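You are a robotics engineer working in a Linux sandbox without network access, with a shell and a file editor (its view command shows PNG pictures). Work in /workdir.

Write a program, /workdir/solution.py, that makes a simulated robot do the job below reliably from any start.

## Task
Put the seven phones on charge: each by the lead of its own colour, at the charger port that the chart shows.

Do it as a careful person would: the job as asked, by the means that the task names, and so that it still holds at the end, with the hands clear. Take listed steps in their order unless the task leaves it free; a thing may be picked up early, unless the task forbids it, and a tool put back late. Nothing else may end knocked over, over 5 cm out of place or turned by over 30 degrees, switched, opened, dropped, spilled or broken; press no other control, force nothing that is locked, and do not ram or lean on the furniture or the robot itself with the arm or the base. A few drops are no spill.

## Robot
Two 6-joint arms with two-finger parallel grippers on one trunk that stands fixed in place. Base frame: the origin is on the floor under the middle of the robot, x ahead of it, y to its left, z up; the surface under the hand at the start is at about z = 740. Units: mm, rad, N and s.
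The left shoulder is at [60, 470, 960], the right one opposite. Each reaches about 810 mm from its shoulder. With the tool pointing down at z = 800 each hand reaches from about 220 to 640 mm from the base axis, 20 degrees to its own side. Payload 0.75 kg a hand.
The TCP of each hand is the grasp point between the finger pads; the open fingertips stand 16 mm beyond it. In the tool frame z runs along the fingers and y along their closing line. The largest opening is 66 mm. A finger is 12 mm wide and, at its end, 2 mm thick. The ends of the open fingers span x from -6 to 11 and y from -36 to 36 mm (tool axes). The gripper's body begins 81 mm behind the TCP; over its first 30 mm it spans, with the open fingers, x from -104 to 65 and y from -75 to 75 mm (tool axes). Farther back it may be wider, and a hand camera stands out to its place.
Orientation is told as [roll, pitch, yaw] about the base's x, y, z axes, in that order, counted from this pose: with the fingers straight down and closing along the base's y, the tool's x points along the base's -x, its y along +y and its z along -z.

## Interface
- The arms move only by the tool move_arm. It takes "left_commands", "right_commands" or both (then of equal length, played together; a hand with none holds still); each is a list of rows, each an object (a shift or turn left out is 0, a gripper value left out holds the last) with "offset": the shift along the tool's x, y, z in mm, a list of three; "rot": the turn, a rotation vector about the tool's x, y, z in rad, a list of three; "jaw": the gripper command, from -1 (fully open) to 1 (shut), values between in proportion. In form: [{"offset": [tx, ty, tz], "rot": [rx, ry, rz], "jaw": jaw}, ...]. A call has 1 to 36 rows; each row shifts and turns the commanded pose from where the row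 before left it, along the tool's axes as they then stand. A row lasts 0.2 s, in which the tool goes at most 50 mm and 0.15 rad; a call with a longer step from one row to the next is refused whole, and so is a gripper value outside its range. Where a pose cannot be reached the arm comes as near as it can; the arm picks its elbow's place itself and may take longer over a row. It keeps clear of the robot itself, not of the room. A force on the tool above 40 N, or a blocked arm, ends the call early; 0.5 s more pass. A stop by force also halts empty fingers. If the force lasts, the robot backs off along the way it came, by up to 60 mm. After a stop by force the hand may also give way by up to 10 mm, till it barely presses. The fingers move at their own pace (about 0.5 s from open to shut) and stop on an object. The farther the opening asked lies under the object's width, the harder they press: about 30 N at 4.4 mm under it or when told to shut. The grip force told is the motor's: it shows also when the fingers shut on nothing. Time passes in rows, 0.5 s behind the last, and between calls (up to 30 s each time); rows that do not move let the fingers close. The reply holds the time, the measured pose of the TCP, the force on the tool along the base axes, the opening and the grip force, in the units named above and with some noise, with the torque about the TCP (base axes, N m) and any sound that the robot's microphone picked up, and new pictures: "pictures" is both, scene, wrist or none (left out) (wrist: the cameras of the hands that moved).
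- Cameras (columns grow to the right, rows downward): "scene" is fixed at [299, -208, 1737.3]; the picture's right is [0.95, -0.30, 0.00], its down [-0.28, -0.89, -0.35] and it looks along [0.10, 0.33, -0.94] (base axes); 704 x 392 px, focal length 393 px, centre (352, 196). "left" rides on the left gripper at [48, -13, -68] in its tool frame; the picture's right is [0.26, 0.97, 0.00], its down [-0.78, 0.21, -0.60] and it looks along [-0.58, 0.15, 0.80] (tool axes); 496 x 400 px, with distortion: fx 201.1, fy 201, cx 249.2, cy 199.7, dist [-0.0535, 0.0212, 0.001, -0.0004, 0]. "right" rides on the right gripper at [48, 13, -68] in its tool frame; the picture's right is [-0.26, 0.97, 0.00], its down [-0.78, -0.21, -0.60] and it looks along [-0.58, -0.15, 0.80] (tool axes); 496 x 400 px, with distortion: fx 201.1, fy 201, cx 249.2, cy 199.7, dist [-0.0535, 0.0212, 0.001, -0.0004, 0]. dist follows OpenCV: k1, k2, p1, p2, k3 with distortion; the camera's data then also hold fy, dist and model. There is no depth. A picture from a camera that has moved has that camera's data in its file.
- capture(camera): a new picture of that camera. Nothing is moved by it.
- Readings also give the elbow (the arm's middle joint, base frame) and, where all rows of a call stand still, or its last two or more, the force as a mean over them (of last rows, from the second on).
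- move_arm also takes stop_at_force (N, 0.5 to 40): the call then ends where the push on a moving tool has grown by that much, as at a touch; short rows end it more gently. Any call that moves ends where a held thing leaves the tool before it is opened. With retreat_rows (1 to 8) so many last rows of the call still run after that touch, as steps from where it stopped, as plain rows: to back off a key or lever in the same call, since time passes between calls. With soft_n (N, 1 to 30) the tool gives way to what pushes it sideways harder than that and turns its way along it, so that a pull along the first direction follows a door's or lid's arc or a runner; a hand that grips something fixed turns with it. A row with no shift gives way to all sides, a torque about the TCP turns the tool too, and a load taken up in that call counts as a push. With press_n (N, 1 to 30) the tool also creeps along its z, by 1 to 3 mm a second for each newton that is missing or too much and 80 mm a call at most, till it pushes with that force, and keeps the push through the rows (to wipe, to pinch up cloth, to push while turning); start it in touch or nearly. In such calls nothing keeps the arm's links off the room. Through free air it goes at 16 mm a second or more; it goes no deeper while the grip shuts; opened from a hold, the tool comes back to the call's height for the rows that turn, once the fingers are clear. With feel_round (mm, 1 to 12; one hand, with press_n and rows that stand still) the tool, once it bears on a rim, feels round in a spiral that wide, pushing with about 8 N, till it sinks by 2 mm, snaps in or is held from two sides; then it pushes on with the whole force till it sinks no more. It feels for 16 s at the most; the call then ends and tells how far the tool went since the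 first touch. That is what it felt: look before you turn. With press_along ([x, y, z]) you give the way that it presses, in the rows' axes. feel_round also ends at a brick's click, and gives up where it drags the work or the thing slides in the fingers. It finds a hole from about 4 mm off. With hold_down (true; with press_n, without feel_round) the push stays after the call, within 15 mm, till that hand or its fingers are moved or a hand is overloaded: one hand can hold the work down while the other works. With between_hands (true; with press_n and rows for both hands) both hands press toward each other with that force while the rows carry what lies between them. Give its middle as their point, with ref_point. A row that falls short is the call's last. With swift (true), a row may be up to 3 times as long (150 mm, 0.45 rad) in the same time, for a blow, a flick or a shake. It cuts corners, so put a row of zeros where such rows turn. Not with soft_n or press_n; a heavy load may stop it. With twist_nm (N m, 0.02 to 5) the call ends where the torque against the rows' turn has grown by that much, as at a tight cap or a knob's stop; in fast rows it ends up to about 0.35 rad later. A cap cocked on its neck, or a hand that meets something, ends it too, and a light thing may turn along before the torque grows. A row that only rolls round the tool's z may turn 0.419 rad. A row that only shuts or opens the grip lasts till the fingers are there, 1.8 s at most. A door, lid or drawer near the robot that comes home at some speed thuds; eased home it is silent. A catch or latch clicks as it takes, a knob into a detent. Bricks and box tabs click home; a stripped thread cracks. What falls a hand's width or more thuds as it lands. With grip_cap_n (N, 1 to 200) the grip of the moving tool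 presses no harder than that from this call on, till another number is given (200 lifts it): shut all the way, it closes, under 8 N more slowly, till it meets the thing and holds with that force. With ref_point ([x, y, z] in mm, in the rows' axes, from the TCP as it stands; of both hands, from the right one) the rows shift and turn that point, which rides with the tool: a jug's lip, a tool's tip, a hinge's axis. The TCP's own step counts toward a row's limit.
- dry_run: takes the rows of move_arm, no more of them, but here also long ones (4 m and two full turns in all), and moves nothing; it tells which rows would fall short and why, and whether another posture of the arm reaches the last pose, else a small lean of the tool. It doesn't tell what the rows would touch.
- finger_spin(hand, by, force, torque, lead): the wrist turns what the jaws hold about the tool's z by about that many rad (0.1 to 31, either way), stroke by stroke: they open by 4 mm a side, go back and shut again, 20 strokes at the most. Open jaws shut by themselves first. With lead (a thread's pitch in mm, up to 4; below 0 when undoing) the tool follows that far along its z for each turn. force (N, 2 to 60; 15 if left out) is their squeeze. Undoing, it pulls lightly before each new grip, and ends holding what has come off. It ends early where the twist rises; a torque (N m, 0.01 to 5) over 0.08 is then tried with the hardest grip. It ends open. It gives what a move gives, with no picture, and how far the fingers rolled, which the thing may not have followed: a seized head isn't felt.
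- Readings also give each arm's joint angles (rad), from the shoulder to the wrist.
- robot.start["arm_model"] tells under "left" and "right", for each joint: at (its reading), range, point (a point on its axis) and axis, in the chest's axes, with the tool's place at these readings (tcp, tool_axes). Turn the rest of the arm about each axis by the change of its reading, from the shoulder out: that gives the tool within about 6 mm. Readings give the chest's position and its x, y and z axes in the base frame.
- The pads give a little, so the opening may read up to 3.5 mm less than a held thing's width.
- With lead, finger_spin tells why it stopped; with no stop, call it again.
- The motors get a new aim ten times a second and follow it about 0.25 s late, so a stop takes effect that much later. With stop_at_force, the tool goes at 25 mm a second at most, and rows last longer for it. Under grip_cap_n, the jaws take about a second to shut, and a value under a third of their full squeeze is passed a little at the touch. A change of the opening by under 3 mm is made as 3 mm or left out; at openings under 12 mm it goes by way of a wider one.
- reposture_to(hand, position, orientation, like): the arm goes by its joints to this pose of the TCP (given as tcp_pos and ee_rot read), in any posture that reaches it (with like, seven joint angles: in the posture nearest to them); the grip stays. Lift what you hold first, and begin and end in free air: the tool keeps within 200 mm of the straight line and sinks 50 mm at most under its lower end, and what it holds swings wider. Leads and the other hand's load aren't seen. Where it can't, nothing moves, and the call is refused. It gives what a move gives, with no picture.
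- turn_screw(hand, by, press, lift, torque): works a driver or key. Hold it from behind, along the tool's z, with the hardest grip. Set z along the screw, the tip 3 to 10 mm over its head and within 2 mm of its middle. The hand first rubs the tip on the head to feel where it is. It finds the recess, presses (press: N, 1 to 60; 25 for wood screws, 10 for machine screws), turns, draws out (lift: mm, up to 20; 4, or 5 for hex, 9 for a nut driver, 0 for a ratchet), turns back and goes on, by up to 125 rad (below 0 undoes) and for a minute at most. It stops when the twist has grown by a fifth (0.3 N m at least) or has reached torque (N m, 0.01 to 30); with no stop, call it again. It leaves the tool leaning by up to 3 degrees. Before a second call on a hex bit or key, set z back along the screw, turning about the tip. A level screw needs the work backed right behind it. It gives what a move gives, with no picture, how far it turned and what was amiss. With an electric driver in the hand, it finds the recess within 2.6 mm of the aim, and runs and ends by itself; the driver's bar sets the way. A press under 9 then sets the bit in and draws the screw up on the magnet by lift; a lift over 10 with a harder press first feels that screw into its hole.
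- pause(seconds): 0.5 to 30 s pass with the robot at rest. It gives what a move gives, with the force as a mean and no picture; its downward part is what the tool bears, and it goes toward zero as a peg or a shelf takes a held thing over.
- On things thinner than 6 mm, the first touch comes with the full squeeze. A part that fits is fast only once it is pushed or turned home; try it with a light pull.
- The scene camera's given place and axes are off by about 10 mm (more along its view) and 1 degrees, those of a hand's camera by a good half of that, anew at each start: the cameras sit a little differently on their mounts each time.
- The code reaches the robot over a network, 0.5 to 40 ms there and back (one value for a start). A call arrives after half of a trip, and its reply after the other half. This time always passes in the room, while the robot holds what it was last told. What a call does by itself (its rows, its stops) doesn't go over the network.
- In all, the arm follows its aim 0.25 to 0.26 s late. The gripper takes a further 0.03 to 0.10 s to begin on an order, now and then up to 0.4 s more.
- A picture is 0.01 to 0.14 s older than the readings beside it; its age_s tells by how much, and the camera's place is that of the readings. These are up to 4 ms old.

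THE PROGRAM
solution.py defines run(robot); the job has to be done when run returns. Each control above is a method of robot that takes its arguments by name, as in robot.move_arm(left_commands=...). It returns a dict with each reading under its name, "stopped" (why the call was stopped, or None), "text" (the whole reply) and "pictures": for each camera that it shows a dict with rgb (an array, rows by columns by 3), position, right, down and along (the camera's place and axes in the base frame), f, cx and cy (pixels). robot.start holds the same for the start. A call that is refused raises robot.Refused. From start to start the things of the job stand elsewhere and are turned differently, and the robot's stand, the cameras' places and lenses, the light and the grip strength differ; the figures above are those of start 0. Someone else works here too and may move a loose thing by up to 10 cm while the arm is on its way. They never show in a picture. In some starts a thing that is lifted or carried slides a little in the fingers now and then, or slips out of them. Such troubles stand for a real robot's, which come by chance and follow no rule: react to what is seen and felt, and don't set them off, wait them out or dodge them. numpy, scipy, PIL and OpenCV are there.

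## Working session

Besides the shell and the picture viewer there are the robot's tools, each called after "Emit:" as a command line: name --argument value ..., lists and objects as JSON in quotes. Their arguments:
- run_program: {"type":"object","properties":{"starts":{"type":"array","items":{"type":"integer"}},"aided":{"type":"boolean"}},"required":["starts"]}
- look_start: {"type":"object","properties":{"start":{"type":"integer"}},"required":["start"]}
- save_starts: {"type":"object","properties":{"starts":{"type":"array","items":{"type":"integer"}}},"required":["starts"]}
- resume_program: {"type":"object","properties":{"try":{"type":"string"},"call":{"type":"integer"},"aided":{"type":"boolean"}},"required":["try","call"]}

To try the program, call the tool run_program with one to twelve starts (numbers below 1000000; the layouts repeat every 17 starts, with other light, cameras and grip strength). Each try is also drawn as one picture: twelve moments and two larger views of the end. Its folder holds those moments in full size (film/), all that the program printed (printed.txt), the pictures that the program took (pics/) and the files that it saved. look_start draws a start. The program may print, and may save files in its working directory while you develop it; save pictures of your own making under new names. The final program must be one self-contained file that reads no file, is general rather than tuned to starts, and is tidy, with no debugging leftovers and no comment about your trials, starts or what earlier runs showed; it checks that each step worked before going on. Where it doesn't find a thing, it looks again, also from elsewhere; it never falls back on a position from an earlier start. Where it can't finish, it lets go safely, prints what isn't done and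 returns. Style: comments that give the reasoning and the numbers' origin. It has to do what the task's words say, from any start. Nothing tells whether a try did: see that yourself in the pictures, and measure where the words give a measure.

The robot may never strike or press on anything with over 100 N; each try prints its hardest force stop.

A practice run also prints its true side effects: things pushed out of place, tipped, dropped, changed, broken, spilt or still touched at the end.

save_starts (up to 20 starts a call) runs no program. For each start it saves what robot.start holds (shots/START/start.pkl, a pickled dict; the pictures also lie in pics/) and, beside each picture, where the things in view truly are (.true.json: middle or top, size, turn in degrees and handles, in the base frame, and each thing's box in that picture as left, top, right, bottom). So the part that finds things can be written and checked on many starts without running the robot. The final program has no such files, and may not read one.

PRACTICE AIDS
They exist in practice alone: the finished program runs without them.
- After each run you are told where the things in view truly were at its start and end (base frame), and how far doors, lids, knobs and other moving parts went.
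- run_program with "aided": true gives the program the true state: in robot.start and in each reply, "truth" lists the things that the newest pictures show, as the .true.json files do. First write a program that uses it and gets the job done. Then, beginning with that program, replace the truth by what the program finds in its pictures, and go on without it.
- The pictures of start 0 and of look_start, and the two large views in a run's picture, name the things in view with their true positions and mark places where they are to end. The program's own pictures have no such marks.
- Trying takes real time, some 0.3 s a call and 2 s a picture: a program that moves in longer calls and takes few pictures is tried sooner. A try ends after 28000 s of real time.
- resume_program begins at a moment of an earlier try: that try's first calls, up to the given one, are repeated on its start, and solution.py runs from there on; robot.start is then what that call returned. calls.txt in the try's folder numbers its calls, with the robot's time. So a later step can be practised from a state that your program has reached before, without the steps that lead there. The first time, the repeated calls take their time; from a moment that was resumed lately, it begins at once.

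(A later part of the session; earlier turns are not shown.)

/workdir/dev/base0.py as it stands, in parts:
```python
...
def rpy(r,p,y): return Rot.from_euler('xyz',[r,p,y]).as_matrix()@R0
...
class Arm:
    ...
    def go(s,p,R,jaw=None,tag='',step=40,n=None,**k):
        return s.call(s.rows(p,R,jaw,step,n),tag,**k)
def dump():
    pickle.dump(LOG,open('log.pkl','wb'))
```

View /workdir/v/a.png

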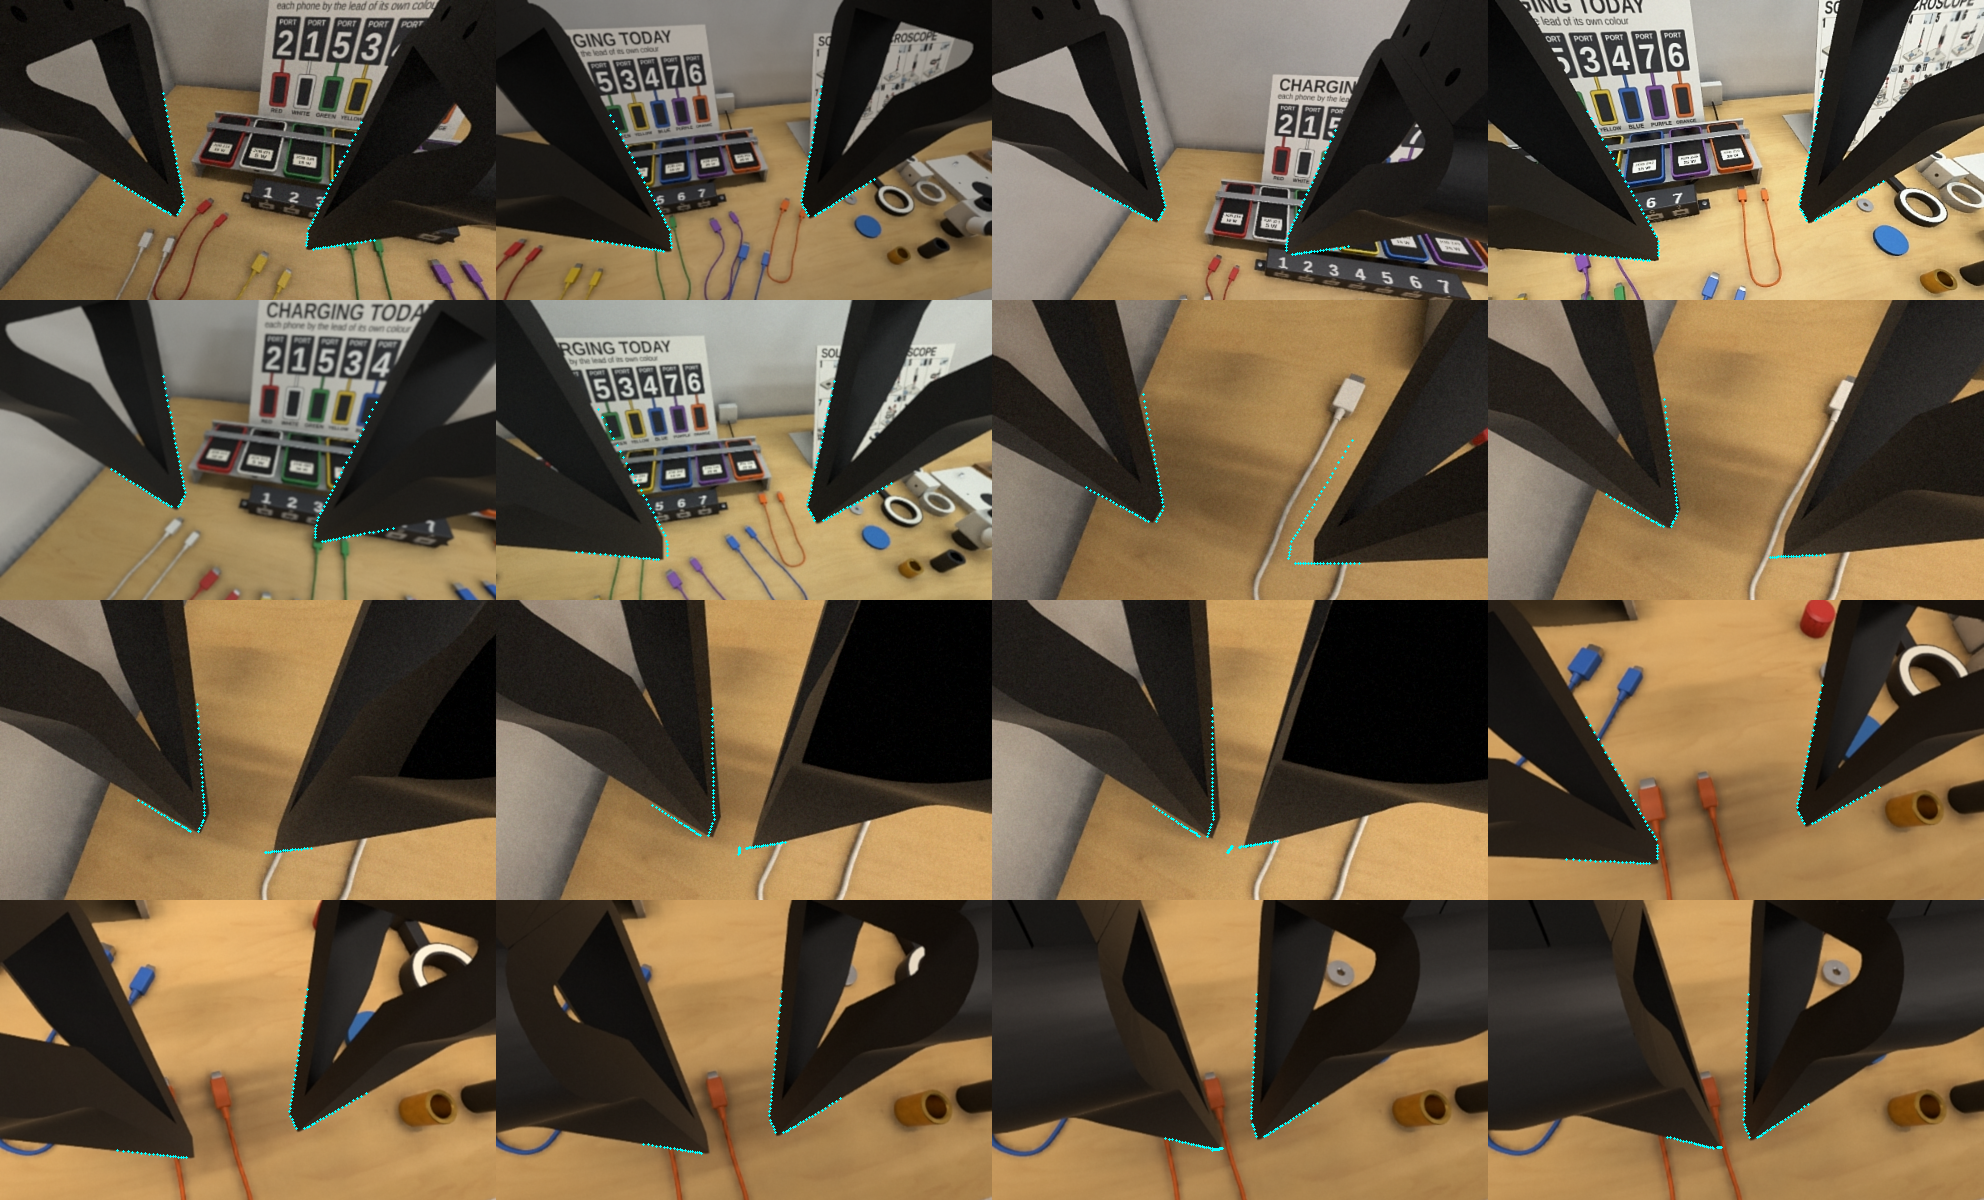

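```bash
cd /workdir; cat dev/base0.py > solution.py; cat >> solution.py <<'EOF'
def run(robot):
    L=Arm(robot,'left');Rr=Arm(robot,'right')
    D=rpy(0,0,0)
    def T(t,yaw=0): return rpy(0,-np.radians(t),np.radians(yaw))
    Rr.go([300,-450,1000],D,tag='park')
    L.go([300,500,1000],D,tag='park',pictures='scene')
    for A,p in ((L,[400,400,840]),(Rr,[370,-150,840])):
        A.go(p,T(-20),tag='f',pictures='wrist')
        for j in (0.1,0.55): A.go(p,T(-20),jaw=j,n=3,tag='f',pictures='wrist')
        A.go([300,np.sign(p[1])*450,1000],D,jaw=-1)
    for p,R in [([430,150,920],T(50)),([430,300,900],T(40,-15)),([450,350,830],T(30)),([500,300,850],T(35)),([500,150,850],T(35)),([490,20,850],T(40)),([440,30,800],T(35)),([440,150,800],T(35)),([440,240,800],T(35)),
                ([380,250,800],T(30,-30)),([380,100,800],T(30,30)),([350,150,850],T(15,0)),([400,420,800],T(30,-30)),([450,200,900],T(5,0)),([300,500,1000],D)]:
        L.go(p,R,tag='s',pictures='wrist' if p[2]<1000 else 'none')
    for p,R in [([430,0,920],T(50)),([430,-150,900],T(40,15)),([500,-150,850],T(35)),([490,0,850],T(40)),([440,0,800],T(35)),([440,-50,800],T(35)),([380,-150,800],T(30,30)),([380,-20,800],T(30,-20)),([350,-50,850],T(15,0))]:
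        Rr.go(p,R,tag='s',pictures='wrist')
    pickle.dump(robot.start,open('start.pkl','wb'))
    dump()
EOF
```

```text
(no output)
```

Emit:
run_program --starts '[2,7,8,10,14]' --aided true

```text
start 2: the program ran to its end; ended at 57 s after 34 calls; force stops 0; side effects: none; picture: runs/007_start2/film.png
truly, at the start (base frame, mm): red lead middle [339.0, 298.0, 742.0]; wide red plug middle [449.0, 303.0, 744.0], turned -99.0 degrees; narrow red plug middle [440.0, 258.0, 744.0], turned -99.0 degrees; white lead middle [412.0, 377.0, 742.0]; wide white plug middle [485.0, 460.0, 744.0], turned -54.0 degrees; green lead middle [379.0, 160.0, 743.0]; wide green plug middle [488.0, 154.0, 744.0], turned -104.0 degrees; yellow lead middle [286.0, 169.0, 743.0]; wide yellow plug middle [395.0, 200.0, 744.0], turned -85.0 degrees; narrow yellow plug middle [390.0, 154.0, 744.0], turned -85.0 degrees; blue lead middle [305.0, -131.0, 742.0]; wide blue plug middle [401.0, -78.0, 744.0], turned -74.0 degrees; narrow blue plug middle [412.0, -123.0, 744.0], turned -74.0 degrees; purple lead middle [295.0, -28.0, 742.0]; wide purple plug middle [397.0, 12.0, 744.0], turned -81.0 degrees; narrow purple plug middle [402.0, -34.0, 744.0], turned -81.0 degrees
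truly, at the end (base frame, mm): red lead middle [339.0, 298.0, 742.0]; wide red plug middle [449.0, 303.0, 744.0], turned -99.0 degrees; narrow red plug middle [440.0, 258.0, 744.0], turned -99.0 degrees; white lead middle [412.0, 377.0, 742.0]; wide white plug middle [485.0, 460.0, 744.0], turned -54.0 degrees; narrow white plug middle [511.0, 422.0, 744.0], turned -54.0 degrees; green lead middle [379.0, 160.0, 743.0]; wide green plug middle [488.0, 154.0, 744.0], turned -104.0 degrees; narrow green plug middle [475.0, 111.0, 744.0], turned -102.0 degrees; yellow lead middle [286.0, 169.0, 743.0]; wide yellow plug middle [395.0, 200.0, 744.0], turned -85.0 degrees; narrow yellow plug middle [390.0, 154.0, 744.0], turned -85.0 degrees; blue lead middle [305.0, -131.0, 742.0]; wide blue plug middle [401.0, -78.0, 744.0], turned -74.0 degrees; narrow blue plug middle [412.0, -123.0, 744.0], turned -74.0 degrees; purple lead middle [295.0, -28.0, 742.0]
-2.7] op 66.0 0.0 None
s left t 23.2 cmd [450. 350. 830.] err [-3.  -2.7  1.4] [-0.45 -0.19 -0.37] F [-4.7, 1.6, 1.4] op 66.0 0.0 None
s left t 24.2 cmd [500. 300. 850.] err [-2.4  1.1  1.1] [-0.42  0.28  0.22] F [-4.6, 3.5, 0.8] op 66.0 0.0 None
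s left t 25.5 cmd [500. 150. 850.] err [-0.5  2.2  0. ] [ 0.24  0.16 -0.24] F [-5.1, 5.5, 1.5] op 66.0 0.1 None
s left t 27.1 cmd [490.  20. 850.] err [ 0.2  2.2 -0.5] [0.31 0.18 0.37] F [-5.7, 9.5, 0.7] op 66.0 0.0 None
s left t 28.0 cmd [440.  30. 800.] err [  2.5   2.5 -11.9] [1.13 0.33 0.1 ] F [6.3, -9.0, -4.9] op 66.0 0.0 None
s left t 29.1 cmd [440. 150. 800.] err [ 0.9 -0.9 -6.7] [ 0.56  0.22 -0.01] F [5.7, -5.7, -4.2] op 66.0 0.1 None
s left t 30.3 cmd [440. 240. 800.] err [ 1.2 -3.4 -4.2] [0.24 0.28 0.05] F [4.2, -5.2, -4.0] op 66.0 0.0 None
s left t 31.8 cmd [380. 250. 800.] err [ 1.4 -4.  -1.7] [ 0.05 -0.12  0.15] F [5.8, -3.8, -3.3] op 66.0 0.1 None
s left t 34.2 cmd [380. 100. 800.] err [3.1 4.  1.9] [ 0.18 -0.12 -0.32] F [-3.6, 7.5, 1.1] op 66.0 0.1 None
s left t 35.7 cmd [350. 150. 850.] err [ 1.2 -1.1 -4.7] [ 0.5  -0.13  0.02] F [4.2, -7.2, -2.9] op 66.0 0.0 None
s left t 38.3 cmd [400. 420. 800.] err [ 4.4 -4.7  4. ] [-0.5  -0.86 -0.19] F [1.2, -1.9, 2.2] op 66.0 0.1 None
s left t 40.6 cmd [450. 200. 900.] err [-0.5  2.5  0.4] [ 0.29  0.07 -0.26] F [-6.2, 5.4, -0.4] op 66.0 0.0 None
s left t 42.9 cmd [ 300.  500. 1000.] err [ 2.1 -1.4 -1.5] [-0.92 -0.29 -0.  ] F [6.0, -0.1, 0.7] op 66.0 0.0 None
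s right t 45.9 cmd [430.   0. 920.] err [-1.  -2.2  0.6] [-0.26  0.72  0.1 ] F [-3.4, -7.8, 1.2] op 66.0 0.0 None
s right t 47.2 cmd [ 430. -150.  900.] err [ 1.3  2.  -3.5] [ 0.08  0.21 -0.51] F [3.8, 6.2, -3.0] op 66.0 0.0 None
s right t 48.3 cmd [ 500. -150.  850.] err [-3.9  1.1  1.1] [0.33 0.39 0.11] F [-6.0, -5.1, 0.9] op 66.0 0.0 None
s right t 49.7 cmd [490.   0. 850.] err [-1.3  0.4  0.7] [0.22 0.47 0.07] F [-6.5, -10.1, 1.1] op 66.0 0.0 None
s right t 50.6 cmd [440.   0. 800.] err [1.7 1.5 0.9] [ 0.    0.11 -0.11] F [2.3, 4.1, 0.1] op 66.0 0.1 None
s right t 51.6 cmd [440. -50. 800.] err [-2.4  1.2 -8.1] [-0.57  0.85 -0.1 ] F [5.1, 8.3, -3.6] op 66.0 0.0 None
s right t 53.2 cmd [ 380. -150.  800.] err [-1.6  3.5 -2.9] [-0.1   0.38 -0.03] F [2.6, 4.3, -4.8] op 66.0 0.0 None
s right t 55.4 cmd [380. -20. 800.] err [ 1.4 -1.2  2.7] [ 0.11 -0.    0.29] F [-3.4, -9.1, 1.1] op 66.0 0.0 None
s right t 56.7 cmd [350. -50. 850.] err [-1.3  1.1 -6.1] [-0.28  0.22 -0.07] F [4.1, 8.7, -1.9] op 66.0 0.0 None

start 7: the program ran to its end; ended at 55 s after 34 calls; force stops 0; side effects: none; picture: runs/007_start7/film.png
truly, at the start (base frame, mm): red lead middle [273.0, 314.0, 742.0]; wide red plug middle [381.0, 294.0, 744.0], turned -113.0 degrees; narrow red plug middle [361.0, 252.0, 744.0], turned -113.0 degrees; white lead middle [389.0, 362.0, 742.0]; wide white plug middle [476.0, 430.0, 744.0], turned -64.0 degrees; narrow white plug middle [494.0, 388.0, 744.0], turned -64.0 degrees; green lead middle [348.0, 129.0, 742.0]; wide green plug middle [459.0, 124.0, 744.0], turned -104.0 degrees; narrow green plug middle [445.0, 80.0, 744.0], turned -104.0 degrees; yellow lead middle [264.0, 212.0, 743.0]; wide yellow plug middle [370.0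, 177.0, 744.0], turned -120.0 degrees; narrow yellow plug middle [342.0, 139.0, 744.0], turned -119.0 degrees; blue lead middle [264.0, -111.0, 742.0]; wide blue plug middle [367.0, -72.0, 744.0], turned -81.0 degrees; narrow blue plug middle [371.0, -118.0, 744.0], turned -81.0 degrees; purple lead middle [333.0, -38.0, 742.0]
truly, at the end (base frame, mm): red lead middle [273.0, 314.0, 742.0]; wide red plug middle [381.0, 294.0, 744.0], turned -113.0 degrees; narrow red plug middle [361.0, 252.0, 744.0], turned -113.0 degrees; white lead middle [389.0, 362.0, 742.0]; wide white plug middle [476.0, 430.0, 744.0], turned -64.0 degrees; narrow white plug middle [494.0, 388.0, 744.0], turned -64.0 degrees; green lead middle [348.0, 129.0, 742.0]; wide green plug middle [459.0, 124.0, 744.0], turned -104.0 degrees; narrow green plug middle [445.0, 80.0, 744.0], turned -104.0 degrees; yellow lead middle [264.0, 212.0, 743.0]; wide yellow plug middle [370.0, 177.0, 744.0], turned -120.0 degrees; narrow yellow plug middle [342.0, 139.0, 744.0], turned -119.0 degrees; blue lead middle [264.0, -111.0, 742.0]; wide blue plug middle [367.0, -72.0, 744.0], turned -81.0 degrees; narrow blue plug middle [371.0, -118.0, 744.0], turned -81.0 degrees; purple lead middle [333.0, -38.0, 742.0]
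6] op 66.0 0.1 None
s left t 22.5 cmd [450. 350. 830.] err [-2.5 -0.5  0.9] [ 0.25 -0.37 -0.66] F [-5.2, 2.5, 1.9] op 66.0 0.0 None
s left t 23.4 cmd [500. 300. 850.] err [-2.   4.1  2.7] [ 0.19 -0.12  0.13] F [-6.0, 3.3, 0.5] op 66.0 0.0 None
s left t 24.8 cmd [500. 150. 850.] err [-0.1  4.   0.4] [ 0.66 -0.18 -0.23] F [-5.3, 5.9, 1.3] op 66.0 0.1 None
s left t 26.1 cmd [490.  20. 850.] err [ 1.2  5.8 -0.4] [ 0.61  0.   -0.06] F [-6.9, 9.7, 1.2] op 66.0 0.1 None
s left t 27.0 cmd [440.  30. 800.] err [ 4.6  4.8 -7.9] [ 1.17 -0.53  0.25] F [3.9, -6.9, -1.8] op 66.0 0.2 None
s left t 28.1 cmd [440. 150. 800.] err [ 2.8  1.  -6.2] [0.89 0.1  0.34] F [5.2, -6.5, -3.9] op 66.0 0.1 None
s left t 29.3 cmd [440. 240. 800.] err [ 3.2  2.4 -4.7] [0.75 0.1  0.12] F [5.1, -4.5, -3.4] op 66.0 0.0 None
s left t 30.8 cmd [380. 250. 800.] err [ 4.3 -0.2 -2.6] [ 0.26 -0.24  0.29] F [4.5, -4.1, -4.3] op 66.0 0.1 None
s left t 33.1 cmd [380. 100. 800.] err [2.7 5.1 0. ] [ 0.92 -0.62 -0.49] F [-5.1, 7.3, 2.0] op 66.0 0.1 None
s left t 34.7 cmd [350. 150. 850.] err [ 2.  -0.2 -5.3] [ 1.16 -0.7  -0.08] F [4.4, -6.3, -1.9] op 66.0 0.0 None
s left t 37.1 cmd [400. 420. 800.] err [ 6.8 -2.4  5. ] [ 0.04 -1.11 -0.36] F [1.1, -0.5, 1.8] op 66.0 0.1 None
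s left t 39.3 cmd [450. 200. 900.] err [0.  4.3 0.5] [ 0.28 -0.21 -0.26] F [-6.4, 5.1, -0.8] op 66.0 0.1 None
s left t 41.6 cmd [ 300.  500. 1000.] err [ 1.9 -1.5  0.4] [-0.29 -0.57  0.11] F [5.6, -0.2, 2.5] op 66.0 0.2 None
s right t 44.5 cmd [430.   0. 920.] err [ 0.6 -2.4 -1.1] [-0.07  0.61 -0.2 ] F [-3.2, -8.0, 1.2] op 66.0 0.2 None
s right t 46.0 cmd [ 430. -150.  900.] err [ 0.3  2.4 -5.8] [-0.16  0.26 -0.06] F [3.2, 5.6, -1.9] op 66.0 0.0 None
s right t 47.1 cmd [ 500. -150.  850.] err [-1.2  2.5  2.9] [ 0.52 -0.12  0.13] F [-5.5, -3.3, 0.9] op 66.0 0.0 None
s right t 48.4 cmd [490.   0. 850.] err [ 0.6 -2.  -0.1] [ 0.22  0.12 -0.1 ] F [-5.1, -10.0, 1.4] op 66.0 0.0 None
s right t 49.3 cmd [440.   0. 800.] err [4.2 1.5 0.9] [ 0.   -0.12  0.29] F [1.6, 4.0, 0.6] op 66.0 0.0 None
s right t 50.2 cmd [440. -50. 800.] err [-0.2  1.1 -8.5] [-0.66  0.68  0.23] F [4.8, 8.3, -3.8] op 66.0 0.0 None
s right t 51.8 cmd [ 380. -150.  800.] err [ 0.6  1.3 -3.4] [ 0.17  0.2  -0.18] F [2.2, 5.2, -5.0] op 66.0 0.1 None
s right t 53.9 cmd [380. -20. 800.] err [ 2.7 -2.   3.6] [ 0.11 -0.13  0.49] F [-3.8, -8.1, 1.3] op 66.0 0.0 None
s right t 55.2 cmd [350. -50. 850.] err [-0.4  0.2 -6.1] [-0.5  -0.13 -0.13] F [4.3, 7.7, -1.1] op 66.0 0.1 None

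start 8: the program ran to its end; ended at 57 s after 34 calls; force stops 0; side effects: none; picture: runs/007_start8/film.png
truly, at the start (base frame, mm): red lead middle [250.0, 216.0, 742.0]; wide red plug middle [326.0, 295.0, 744.0], turned -56.0 degrees; narrow red plug middle [350.0, 256.0, 744.0], turned -56.0 degrees; white lead middle [345.0, 347.0, 742.0]; wide white plug middle [452.0, 372.0, 744.0], turned -89.0 degrees; narrow white plug middle [451.0, 326.0, 744.0], turned -89.0 degrees; green lead middle [278.0, 82.0, 742.0]; wide green plug middle [380.0, 123.0, 744.0], turned -80.0 degrees; narrow green plug middle [385.0, 78.0, 744.0], turned -80.0 degrees; yellow lead middle [357.0, 119.0, 743.0]; wide yellow plug middle [463.0, 148.0, 744.0], turned -88.0 degrees; narrow yellow plug middle [463.0, 102.0, 744.0], turned -88.0 degrees; blue lead middle [284.0, -134.0, 742.0]; wide blue plug middle [382.0, -85.0, 744.0], turned -76.0 degrees; narrow blue plug middle [391.0, -130.0, 744.0], turned -76.0 degrees; purple lead middle [288.0, -60.0, 742.0]
truly, at the end (base frame, mm): red lead middle [250.0, 216.0, 742.0]; wide red plug middle [326.0, 295.0, 744.0], turned -56.0 degrees; narrow red plug middle [350.0, 256.0, 744.0], turned -56.0 degrees; white lead middle [345.0, 347.0, 742.0]; wide white plug middle [452.0, 372.0, 744.0], turned -89.0 degrees; narrow white plug middle [451.0, 326.0, 744.0], turned -89.0 degrees; green lead middle [278.0, 82.0, 742.0]; wide green plug middle [380.0, 123.0, 744.0], turned -80.0 degrees; narrow green plug middle [385.0, 78.0, 744.0], turned -80.0 degrees; yellow lead middle [357.0, 119.0, 743.0]; wide yellow plug middle [463.0, 148.0, 744.0], turned -88.0 degrees; narrow yellow plug middle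 [463.0, 102.0, 744.0], turned -88.0 degrees; blue lead middle [284.0, -134.0, 742.0]; wide blue plug middle [382.0, -85.0, 744.0], turned -76.0 degrees; narrow blue plug middle [391.0, -130.0, 744.0], turned -76.0 degrees; purple lead middle [288.0, -60.0, 742.0]
 65.9 0.1 None
s left t 23.1 cmd [450. 350. 830.] err [-2.3 -1.8  2.6] [ 0.1  -0.2  -0.63] F [-4.7, 2.3, 1.7] op 65.9 0.1 None
s left t 24.1 cmd [500. 300. 850.] err [-0.6  2.9  1.7] [-0.09  0.22  0.34] F [-6.0, 2.9, 0.2] op 65.9 0.0 None
s left t 25.4 cmd [500. 150. 850.] err [-0.5  3.4  1.3] [ 0.52 -0.12 -0.15] F [-5.2, 6.2, 1.6] op 65.9 0.1 None
s left t 26.8 cmd [490.  20. 850.] err [ 2.   4.6 -1. ] [0.53 0.12 0.33] F [-6.8, 10.1, 0.8] op 65.9 0.0 None
s left t 27.8 cmd [440.  30. 800.] err [  4.5   4.5 -11. ] [ 1.31 -0.02 -0.11] F [6.8, -9.2, -4.8] op 65.9 0.0 None
s left t 28.9 cmd [440. 150. 800.] err [ 3.4  0.6 -5.3] [ 0.7   0.1  -0.02] F [4.8, -5.9, -5.1] op 65.9 0.0 None
s left t 30.1 cmd [440. 240. 800.] err [ 2.1 -1.4 -2.8] [ 0.33 -0.01 -0.06] F [5.0, -4.8, -3.8] op 65.9 0.2 None
s left t 31.7 cmd [380. 250. 800.] err [ 2.  -2.7 -2.1] [ 0.15 -0.24  0.18] F [3.5, -4.9, -3.7] op 65.9 0.0 None
s left t 34.1 cmd [380. 100. 800.] err [3.7 5.8 1.3] [ 0.42 -0.44 -0.41] F [-2.7, 7.0, 2.7] op 65.9 0.0 None
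s left t 35.6 cmd [350. 150. 850.] err [ 2.2 -0.8 -4.9] [ 0.77 -0.3   0.04] F [4.1, -7.3, -2.4] op 65.9 0.0 None
s left t 38.3 cmd [400. 420. 800.] err [ 4.6 -4.1  5. ] [-0.5  -0.86 -0.31] F [2.3, -0.7, 2.5] op 65.9 0.1 None
s left t 40.5 cmd [450. 200. 900.] err [-1.1  4.8  0.2] [ 0.23 -0.39 -0.38] F [-6.6, 4.3, -0.6] op 65.9 0.0 None
s left t 42.9 cmd [ 300.  500. 1000.] err [ 3.1 -2.7 -0.1] [-0.52 -0.63  0.11] F [5.2, -0.8, 0.8] op 65.9 0.0 None
s right t 45.9 cmd [430.   0. 920.] err [-1.1 -2.1 -0.8] [-0.26  0.38  0.21] F [-4.4, -9.6, 0.3] op 65.8 0.1 None
s right t 47.3 cmd [ 430. -150.  900.] err [ 0.6  2.9 -3.2] [-0.08  0.28 -0.1 ] F [4.6, 6.8, -2.4] op 65.8 0.0 None
s right t 48.5 cmd [ 500. -150.  850.] err [-3.6  1.2  1.7] [0.19 0.11 0.13] F [-5.9, -6.0, 0.4] op 65.8 0.1 None
s right t 49.8 cmd [490.   0. 850.] err [-1.2  0.4 -0.4] [0.09 0.18 0.07] F [-6.6, -11.6, 1.4] op 65.8 0.1 None
s right t 50.8 cmd [440.   0. 800.] err [3.3 2.3 0.1] [ 0.   -0.29  0.29] F [3.1, 6.2, -0.3] op 65.8 0.1 None
s right t 51.8 cmd [440. -50. 800.] err [-0.1  1.2 -9. ] [-0.66  0.51 -0.23] F [5.8, 9.1, -3.5] op 65.8 0.1 None
s right t 53.3 cmd [ 380. -150.  800.] err [ 1.8  3.6 -1.9] [-0.16 -0.12 -0.32] F [3.2, 4.9, -4.1] op 65.8 0.1 None
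s right t 55.5 cmd [380. -20. 800.] err [ 1.2 -1.6  1.1] [-0.39 -0.07  0.49] F [-4.8, -9.8, 1.1] op 65.8 0.1 None
s right t 56.8 cmd [350. -50. 850.] err [ 0.3  2.4 -5.8] [-0.28 -0.01 -0.07] F [5.2, 9.3, -2.8] op 65.8 0.1 None

start 10: the program ran to its end; ended at 57 s after 34 calls; force stops 0; side effects: none; picture: runs/007_start10/film.png
truly, at the start (base frame, mm): red lead middle [363.0, 332.0, 742.0]; wide red plug middle [473.0, 332.0, 744.0], turned -102.0 degrees; narrow red plug middle [461.0, 288.0, 744.0], turned -102.0 degrees; white lead middle [427.0, 419.0, 742.0]; narrow white plug middle [533.0, 400.0, 744.0], turned -88.0 degrees; green lead middle [367.0, 113.0, 742.0]; wide green plug middle [476.0, 96.0, 744.0], turned -111.0 degrees; narrow green plug middle [458.0, 54.0, 744.0], turned -111.0 degrees; yellow lead middle [350.0, 248.0, 742.0]; wide yellow plug middle [455.0, 215.0, 744.0], turned -120.0 degrees; narrow yellow plug middle [430.0, 176.0, 744.0], turned -120.0 degrees; blue lead middle [367.0, -112.0, 742.0]; wide blue plug middle [476.0, -101.0, 744.0], turned -97.0 degrees; narrow blue plug middle [469.0, -146.0, 744.0], turned -97.0 degrees; purple lead middle [355.0, -32.0, 742.0]; wide purple plug middle [461.0, 0.0, 744.0], turned -85.0 degrees
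truly, at the end (base frame, mm): red lead middle [363.0, 332.0, 742.0]; wide red plug middle [473.0, 332.0, 744.0], turned -102.0 degrees; narrow red plug middle [461.0, 288.0, 744.0], turned -102.0 degrees; white lead middle [427.0, 419.0, 742.0]; wide white plug middle [534.0, 446.0, 744.0], turned -88.0 degrees; narrow white plug middle [533.0, 400.0, 744.0], turned -88.0 degrees; green lead middle [367.0, 113.0, 742.0]; wide green plug middle [476.0, 96.0, 744.0], turned -111.0 degrees; narrow green plug middle [458.0, 54.0, 744.0], turned -111.0 degrees; yellow lead middle [350.0, 248.0, 742.0]; wide yellow plug middle [455.0, 215.0, 744.0], turned -120.0 degrees; narrow yellow plug middle [430.0, 176.0, 744.0], turned -120.0 degrees; blue lead middle [367.0, -112.0, 742.0]; wide blue plug middle [476.0, -101.0, 744.0], turned -97.0 degrees; narrow blue plug middle [469.0, -146.0, 744.0], turned -97.0 degrees; purple lead middle [355.0, -32.0, 742.0]
4] op 65.5 0.1 None
s left t 22.8 cmd [450. 350. 830.] err [-2.2 -0.9  1.2] [-0.15 -0.19 -0.37] F [-5.0, 1.4, 2.9] op 65.5 0.0 None
s left t 23.9 cmd [500. 300. 850.] err [-0.5  1.8  0.4] [-0.14  0.11  0.42] F [-4.3, 3.0, 2.4] op 65.5 0.0 None
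s left t 25.3 cmd [500. 150. 850.] err [-0.6  2.5 -0.1] [ 0.37 -0.18 -0.25] F [-5.3, 5.0, 1.4] op 65.5 0.1 None
s left t 26.7 cmd [490.  20. 850.] err [ 0.2  2.6 -1.4] [ 0.74 -0.23 -0.17] F [-7.2, 9.8, 2.5] op 65.5 0.0 None
s left t 27.6 cmd [440.  30. 800.] err [ 2.7  2.4 -8.8] [ 1.31 -0.19  0.12] F [4.4, -8.3, -4.1] op 65.5 0.0 None
s left t 28.8 cmd [440. 150. 800.] err [ 2.8  0.6 -5.4] [ 0.84 -0.12  0.31] F [4.7, -6.6, -3.9] op 65.5 0.0 None
s left t 30.1 cmd [440. 240. 800.] err [ 2.4 -1.6 -3.4] [ 0.42 -0.12  0.01] F [4.1, -4.3, -3.9] op 65.5 0.0 None
s left t 31.6 cmd [380. 250. 800.] err [ 2.  -2.3 -1.3] [ 0.12 -0.29  0.24] F [3.8, -3.8, -2.9] op 65.5 0.1 None
s left t 33.9 cmd [380. 100. 800.] err [3.4 4.4 0.4] [ 0.65 -0.45 -0.52] F [-3.7, 7.4, 2.2] op 65.5 0.1 None
s left t 35.6 cmd [350. 150. 850.] err [ 2.3 -0.6 -4.8] [ 0.77 -0.47 -0.08] F [4.5, -7.1, -1.5] op 65.5 0.1 None
s left t 38.2 cmd [400. 420. 800.] err [ 5.5 -4.   5.4] [-0.47 -1.01 -0.14] F [1.0, -0.8, 2.1] op 65.5 0.0 None
s left t 40.6 cmd [450. 200. 900.] err [-1.2  3.5  0.2] [ 0.4  -0.1  -0.19] F [-6.9, 4.4, 0.2] op 65.5 0.0 None
s left t 43.0 cmd [ 300.  500. 1000.] err [ 3.9 -1.8 -1.3] [-0.4  -0.4   0.29] F [5.8, 0.3, 1.6] op 65.5 0.1 None
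s right t 45.9 cmd [430.   0. 920.] err [-0.8 -2.4  0.6] [ 0.    0.38 -0.06] F [-4.4, -8.2, 0.2] op 65.5 0.0 None
s right t 47.2 cmd [ 430. -150.  900.] err [ 1.3  3.2 -2.1] [ 0.11  0.1  -0.57] F [4.3, 5.1, -2.3] op 65.5 0.1 None
s right t 48.6 cmd [ 500. -150.  850.] err [-3.3  2.3  2.6] [0.33 0.11 0.12] F [-5.9, -4.4, 1.4] op 65.5 0.1 None
s right t 50.0 cmd [490.   0. 850.] err [-0.7 -0.7  2.1] [0.09 0.29 0.07] F [-6.5, -9.3, 1.2] op 65.5 0.1 None
s right t 50.9 cmd [440.   0. 800.] err [3.2 2.  2.3] [ 0.09 -0.29 -0.05] F [2.2, 2.1, 0.2] op 65.5 0.0 None
s right t 51.9 cmd [440. -50. 800.] err [ 1.   0.2 -7.8] [-0.71  0.51 -0.09] F [4.7, 7.2, -3.8] op 65.5 0.1 None
s right t 53.5 cmd [ 380. -150.  800.] err [ 0.6  3.2 -3.6] [-0.05  0.08  0.02] F [2.3, 5.3, -5.8] op 65.5 0.0 None
s right t 55.6 cmd [380. -20. 800.] err [ 2.1 -1.5  3.7] [ 0.13 -0.38  0.55] F [-4.4, -8.4, 1.7] op 65.5 0.2 None
s right t 57.0 cmd [350. -50. 850.] err [ 0.4  1.7 -5.9] [-0.5  -0.07 -0.25] F [4.3, 8.4, -2.1] op 65.5 0.0 None

start 14: the program ran to its end; ended at 56 s after 34 calls; force stops 0; side effects: none; picture: runs/007_start14/film.png
truly, at the start (base frame, mm): red lead middle [306.0, 299.0, 742.0]; wide red plug middle [415.0, 314.0, 744.0], turned -94.0 degrees; narrow red plug middle [409.0, 268.0, 744.0], turned -94.0 degrees; white lead middle [296.0, 456.0, 742.0]; wide white plug middle [406.0, 447.0, 744.0], turned -107.0 degrees; narrow white plug middle [390.0, 404.0, 744.0], turned -107.0 degrees; green lead middle [406.0, 144.0, 742.0]; wide green plug middle [484.0, 222.0, 744.0], turned -89.0 degrees; narrow green plug middle [483.0, 176.0, 744.0], turned -89.0 degrees; yellow lead middle [301.0, 222.0, 742.0]; wide yellow plug middle [406.0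, 187.0, 744.0], turned -121.0 degrees; narrow yellow plug middle [380.0, 148.0, 744.0], turned -121.0 degrees; blue lead middle [257.0, -80.0, 742.0]; wide blue plug middle [366.0, -93.0, 744.0], turned -109.0 degrees; narrow blue plug middle [349.0, -136.0, 744.0], turned -109.0 degrees; purple lead middle [330.0, -53.0, 742.0]
truly, at the end (base frame, mm): red lead middle [306.0, 299.0, 742.0]; wide red plug middle [415.0, 314.0, 744.0], turned -94.0 degrees; narrow red plug middle [409.0, 268.0, 744.0], turned -94.0 degrees; white lead middle [296.0, 456.0, 742.0]; wide white plug middle [406.0, 447.0, 744.0], turned -107.0 degrees; narrow white plug middle [390.0, 404.0, 744.0], turned -107.0 degrees; green lead middle [406.0, 144.0, 742.0]; wide green plug middle [484.0, 222.0, 744.0], turned -89.0 degrees; narrow green plug middle [483.0, 176.0, 744.0], turned -89.0 degrees; yellow lead middle [301.0, 222.0, 742.0]; wide yellow plug middle [406.0, 187.0, 744.0], turned -121.0 degrees; narrow yellow plug middle [380.0, 148.0, 744.0], turned -121.0 degrees; blue lead middle [257.0, -80.0, 742.0]; wide blue plug middle [366.0, -93.0, 744.0], turned -109.0 degrees; narrow blue plug middle [349.0, -136.0, 744.0], turned -109.0 degrees; purple lead middle [330.0, -53.0, 742.0]
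.1] op 66.1 0.0 None
s left t 22.5 cmd [450. 350. 830.] err [-1.2 -1.3  0.4] [ 0.15 -0.42 -0.54] F [-4.9, 3.0, 1.5] op 66.1 0.1 None
s left t 23.6 cmd [500. 300. 850.] err [ 1.   1.2 -0.8] [0.23 0.22 0.28] F [-4.9, 3.2, 1.5] op 66.1 0.1 None
s left t 24.9 cmd [500. 150. 850.] err [-2.3  4.4 -1.4] [ 0.75 -0.24 -0.39] F [-5.7, 6.3, 2.1] op 66.1 0.1 None
s left t 26.2 cmd [490.  20. 850.] err [-1.   5.2 -3.3] [0.84 0.12 0.01] F [-6.2, 9.7, 1.2] op 66.1 0.1 None
s left t 27.2 cmd [440.  30. 800.] err [ 2.5  3.7 -9.2] [ 1.36 -0.19  0.15] F [4.5, -8.3, -2.8] op 66.1 0.1 None
s left t 28.3 cmd [440. 150. 800.] err [ 0.   3.  -7.1] [ 1.17 -0.13  0.36] F [5.7, -5.7, -3.8] op 66.1 0.0 None
s left t 29.5 cmd [440. 240. 800.] err [ 1.   1.3 -4.4] [ 0.75 -0.01  0.01] F [4.3, -4.5, -4.0] op 66.1 0.0 None
s left t 31.0 cmd [380. 250. 800.] err [ 2.7 -0.6 -1.8] [ 0.32 -0.34 -0.05] F [3.0, -4.1, -3.6] op 66.1 0.2 None
s left t 33.4 cmd [380. 100. 800.] err [2.8 5.6 0.1] [ 1.01 -0.38 -0.6 ] F [-3.9, 6.8, 2.0] op 66.1 0.2 None
s left t 34.9 cmd [350. 150. 850.] err [ 2.6  0.  -6.2] [ 0.94 -0.59  0.09] F [3.6, -6.5, -1.7] op 66.1 0.0 None
s left t 37.4 cmd [400. 420. 800.] err [ 5.  -0.1  4. ] [ 0.39 -1.19 -0.04] F [1.2, -0.3, 2.5] op 66.1 0.1 None
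s left t 39.6 cmd [450. 200. 900.] err [-1.4  5.2 -1.8] [ 0.57 -0.27 -0.64] F [-6.8, 5.2, -0.2] op 66.1 0.2 None
s left t 41.9 cmd [ 300.  500. 1000.] err [ 2.  -1.4 -1.8] [-0.11 -0.52  0.11] F [5.9, 0.5, 2.1] op 66.1 0.1 None
s right t 45.0 cmd [430.   0. 920.] err [ 1.5 -2.5  0. ] [-0.11  0.21 -0.07] F [-3.1, -8.3, 1.3] op 65.8 0.2 None
s right t 46.3 cmd [ 430. -150.  900.] err [ 2.5  3.7 -3.6] [-0.03  0.12 -0.56] F [4.8, 6.4, -3.0] op 65.8 0.0 None
s right t 47.4 cmd [ 500. -150.  850.] err [-3.4  0.1  3.1] [0.42 0.11 0.41] F [-4.3, -5.6, 1.1] op 65.8 0.1 None
s right t 48.8 cmd [490.   0. 850.] err [-1.8 -0.3  2.7] [ 0.18  0.41 -0.03] F [-6.5, -8.9, -0.5] op 65.8 0.1 None
s right t 49.7 cmd [440.   0. 800.] err [5.3 3.7 5.9] [ 0.47 -0.29  0.22] F [2.0, 1.8, 1.5] op 65.8 0.0 None
s right t 50.7 cmd [440. -50. 800.] err [-0.3  2.2 -7.8] [-0.47  0.62  0.25] F [4.7, 8.4, -3.8] op 65.8 0.1 None
s right t 52.2 cmd [ 380. -150.  800.] err [ 0.8  3.2 -2.8] [ 0.17  0.2  -0.35] F [2.3, 4.4, -4.7] op 65.8 0.1 None
s right t 54.3 cmd [380. -20. 800.] err [ 2.  -2.9  4.2] [-0.16 -0.15  0.52] F [-3.5, -8.9, 2.4] op 65.8 0.1 None
s right t 55.7 cmd [350. -50. 850.] err [-1.8  2.9 -6.7] [-0.61  0.1   0.12] F [3.4, 9.5, -2.2] op 65.8 0.0 None
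```

```bash
cd /workdir; ls runs
```

```text
002_start3
003_start3
004_start3
005_start3
006_start3
007_start10
007_start14
007_start2
007_start7
007_start8
```

```bash
cd /workdir; ls; ls dev runs; cat dev/core.py; cat dev/base0.py
```

```text
dev
pics
runs
shots
solution.py
start0
v
dev:
base0.py
cam0.py
core.py
finger.py
finger2.py
fr1.py
fr2.py
glyph.py
glyphs.pkl
kin.py
mont.py
ortho.py
ortho2.py
sfm.pkl
sfm.py
st.pkl
stfit.py

runs:
002_start3
003_start3
004_start3
005_start3
006_start3
007_start10
007_start14
007_start2
007_start7
007_start8
import cv2
import numpy as np
from scipy.spatial.transform import Rotation


def turn(vector):
    return Rotation.from_rotvec(vector).as_matrix()


def turn_vector(matrix):
    return Rotation.from_matrix(matrix).as_rotvec()


def unit(v):
    return v / np.maximum(np.linalg.norm(v, axis=-1, keepdims=True), 1e-9)


class Pose:
    def __init__(self, R=np.eye(3), p=(0, 0, 0)):
        self.R, self.p = np.array(R, float), np.array(p, float)

    def __matmul__(self, other):
        return Pose(self.R @ other.R, self(other.p))

    def __call__(self, points):
        return np.asarray(points, float) @ self.R.T + self.p

    def inv(self):
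        return Pose(self.R.T, -self.R.T @ self.p)

    def moved(self, step):
        """Shifted by step[:3] and turned in place by step[3:], both in the parent's axes."""
        return Pose(turn(step[3:6]) @ self.R, self.p + step[:3])

    def minus(self, other):
        return np.r_[self.p - other.p, turn_vector(self.R @ other.R.T)]


class Picture:
    def __init__(self, data):
        self.rgb = data["rgb"].astype(np.float32)
        self.focal = np.array([data["f"], data.get("fy", data["f"])])
        self.centre = np.array([data["cx"], data["cy"]])
        self.dist = np.array(data.get("dist", np.zeros(5)), float)
        axes = np.array([data["right"], data["down"], data["along"]], float).T
        self.told = Pose(Rotation.from_matrix(axes).as_matrix(), data["position"])

    def pixels(self, points):
        """Camera-frame points to pixels."""
        xy = np.clip(points[..., :2] / np.maximum(points[..., 2:], 1.0), -3, 3)
        x, y = xy[..., 0], xy[..., 1]
        k1, k2, p1, p2, k3 = self.dist
        r2 = x * x + y * y
        radial = 1 + r2 * (k1 + r2 * (k2 + r2 * k3))
        bent = np.stack([x * radial + 2 * p1 * x * y + p2 * (r2 + 2 * x * x),
                         y * radial + p1 * (r2 + 2 * y * y) + 2 * p2 * x * y], -1)
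        return np.where(points[..., 2:] > 1.0, bent * self.focal + self.centre, -1e4)

    def inside(self, uv, margin=3):
        return ((uv > margin) & (uv < np.array(self.rgb.shape[1::-1]) - 1 - margin)).all(-1)


def sample(image, uv, border=cv2.BORDER_REPLICATE):
    grid = uv.reshape(len(uv), -1, 2).astype(np.float32)
    return cv2.remap(image, grid, None, cv2.INTER_LINEAR, borderMode=border).reshape(uv.shape[:-1] + image.shape[2:])


def find_edges(image, uv, normal, tint, reach):
    """Nearest strong rise of the colour `tint` along each normal: offset (px) and contrast."""
    steps = np.arange(-reach - 1.5, reach + 1.6, 0.5)
    line = uv[:, None] + steps[:, None] * normal[:, None]
    across = (normal[:, ::-1] * [1, -1])[:, None]
    colours = sum(sample(image, line + s * across) for s in (-1, 0, 1)) / 3
    profile = np.einsum("nsc,nc->ns", colours, tint)
    rise = profile[:, 4:] + profile[:, 3:-1] - profile[:, 1:-3] - profile[:, :-4]
    at = steps[2:-2]
    peak = (rise[:, 1:-1] >= rise[:, :-2]) & (rise[:, 1:-1] > rise[:, 2:])
    best = np.argmax(peak * rise[:, 1:-1] / (1 + (at[1:-1] / reach) ** 2), 1) + 1
    n = np.arange(len(uv))
    a, b, c = rise[n, best - 1], rise[n, best], rise[n, best + 1]
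    offset = at[best] + 0.25 * (a - c) / np.minimum(a - 2 * b + c, -1e-6)
    found = peak[n, best - 1] & (b > 0)
    return np.where(found, offset, 0), np.where(found, b / 2, 0)
import numpy as np, cv2, pickle, time, os
from scipy.spatial.transform import Rotation as Rot
R0=np.diag([-1.,1,-1])
def rpy(r,p,y): return Rot.from_euler('xyz',[r,p,y]).as_matrix()@R0
LOG=[]
class Arm:
    def __init__(s,robot,side):
        s.robot=robot;s.side=side;s.take(robot.start);s.cp=s.p.copy();s.cR=s.R.copy()
    def take(s,r):
        s.r=r;s.p=np.array(r[s.side+'_tcp_pos']);s.R=rpy(*r[s.side+'_ee_rot'])
    def rows(s,p,R,jaw=None,step=40,n=None):
        d=np.array(p,float)-s.cp;rv=Rot.from_matrix(s.cR.T@R).as_rotvec()
        n=n or max(1,int(np.ceil(max(np.linalg.norm(d)/step,np.linalg.norm(rv)/0.12))))
        rows=[];Rc=s.cR
        for i in range(n):
            row={'offset':(Rc.T@d/n).tolist(),'rot':(rv/n).tolist()}
            if jaw is not None: row['jaw']=jaw
            rows.append(row);Rc=Rc@Rot.from_rotvec(rv/n).as_matrix()
        s.cp=np.array(p,float);s.cR=R
        return rows
    def call(s,rows,tag='',**k):
        r=s.robot.move_arm(**{s.side+'_commands':rows},**k);s.take(r)
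        e=Rot.from_matrix(s.R@s.cR.T).as_rotvec()
        print(tag,s.side,'t',r['clock'],'cmd',s.cp.round(1),'err',(s.p-s.cp).round(1),np.degrees(e).round(2),'F',r[s.side+'_force'],'op',r[s.side+'_opening'],r[s.side+'_grasp_force'],r['stopped'])
        LOG.append(dict(tag=tag,side=s.side,cp=s.cp.copy(),cR=s.cR.copy(),r=r))
        return r
    def go(s,p,R,jaw=None,tag='',step=40,n=None,**k):
        return s.call(s.rows(p,R,jaw,step,n),tag,**k)
def dump():
    pickle.dump(LOG,open('log.pkl','wb'))
```

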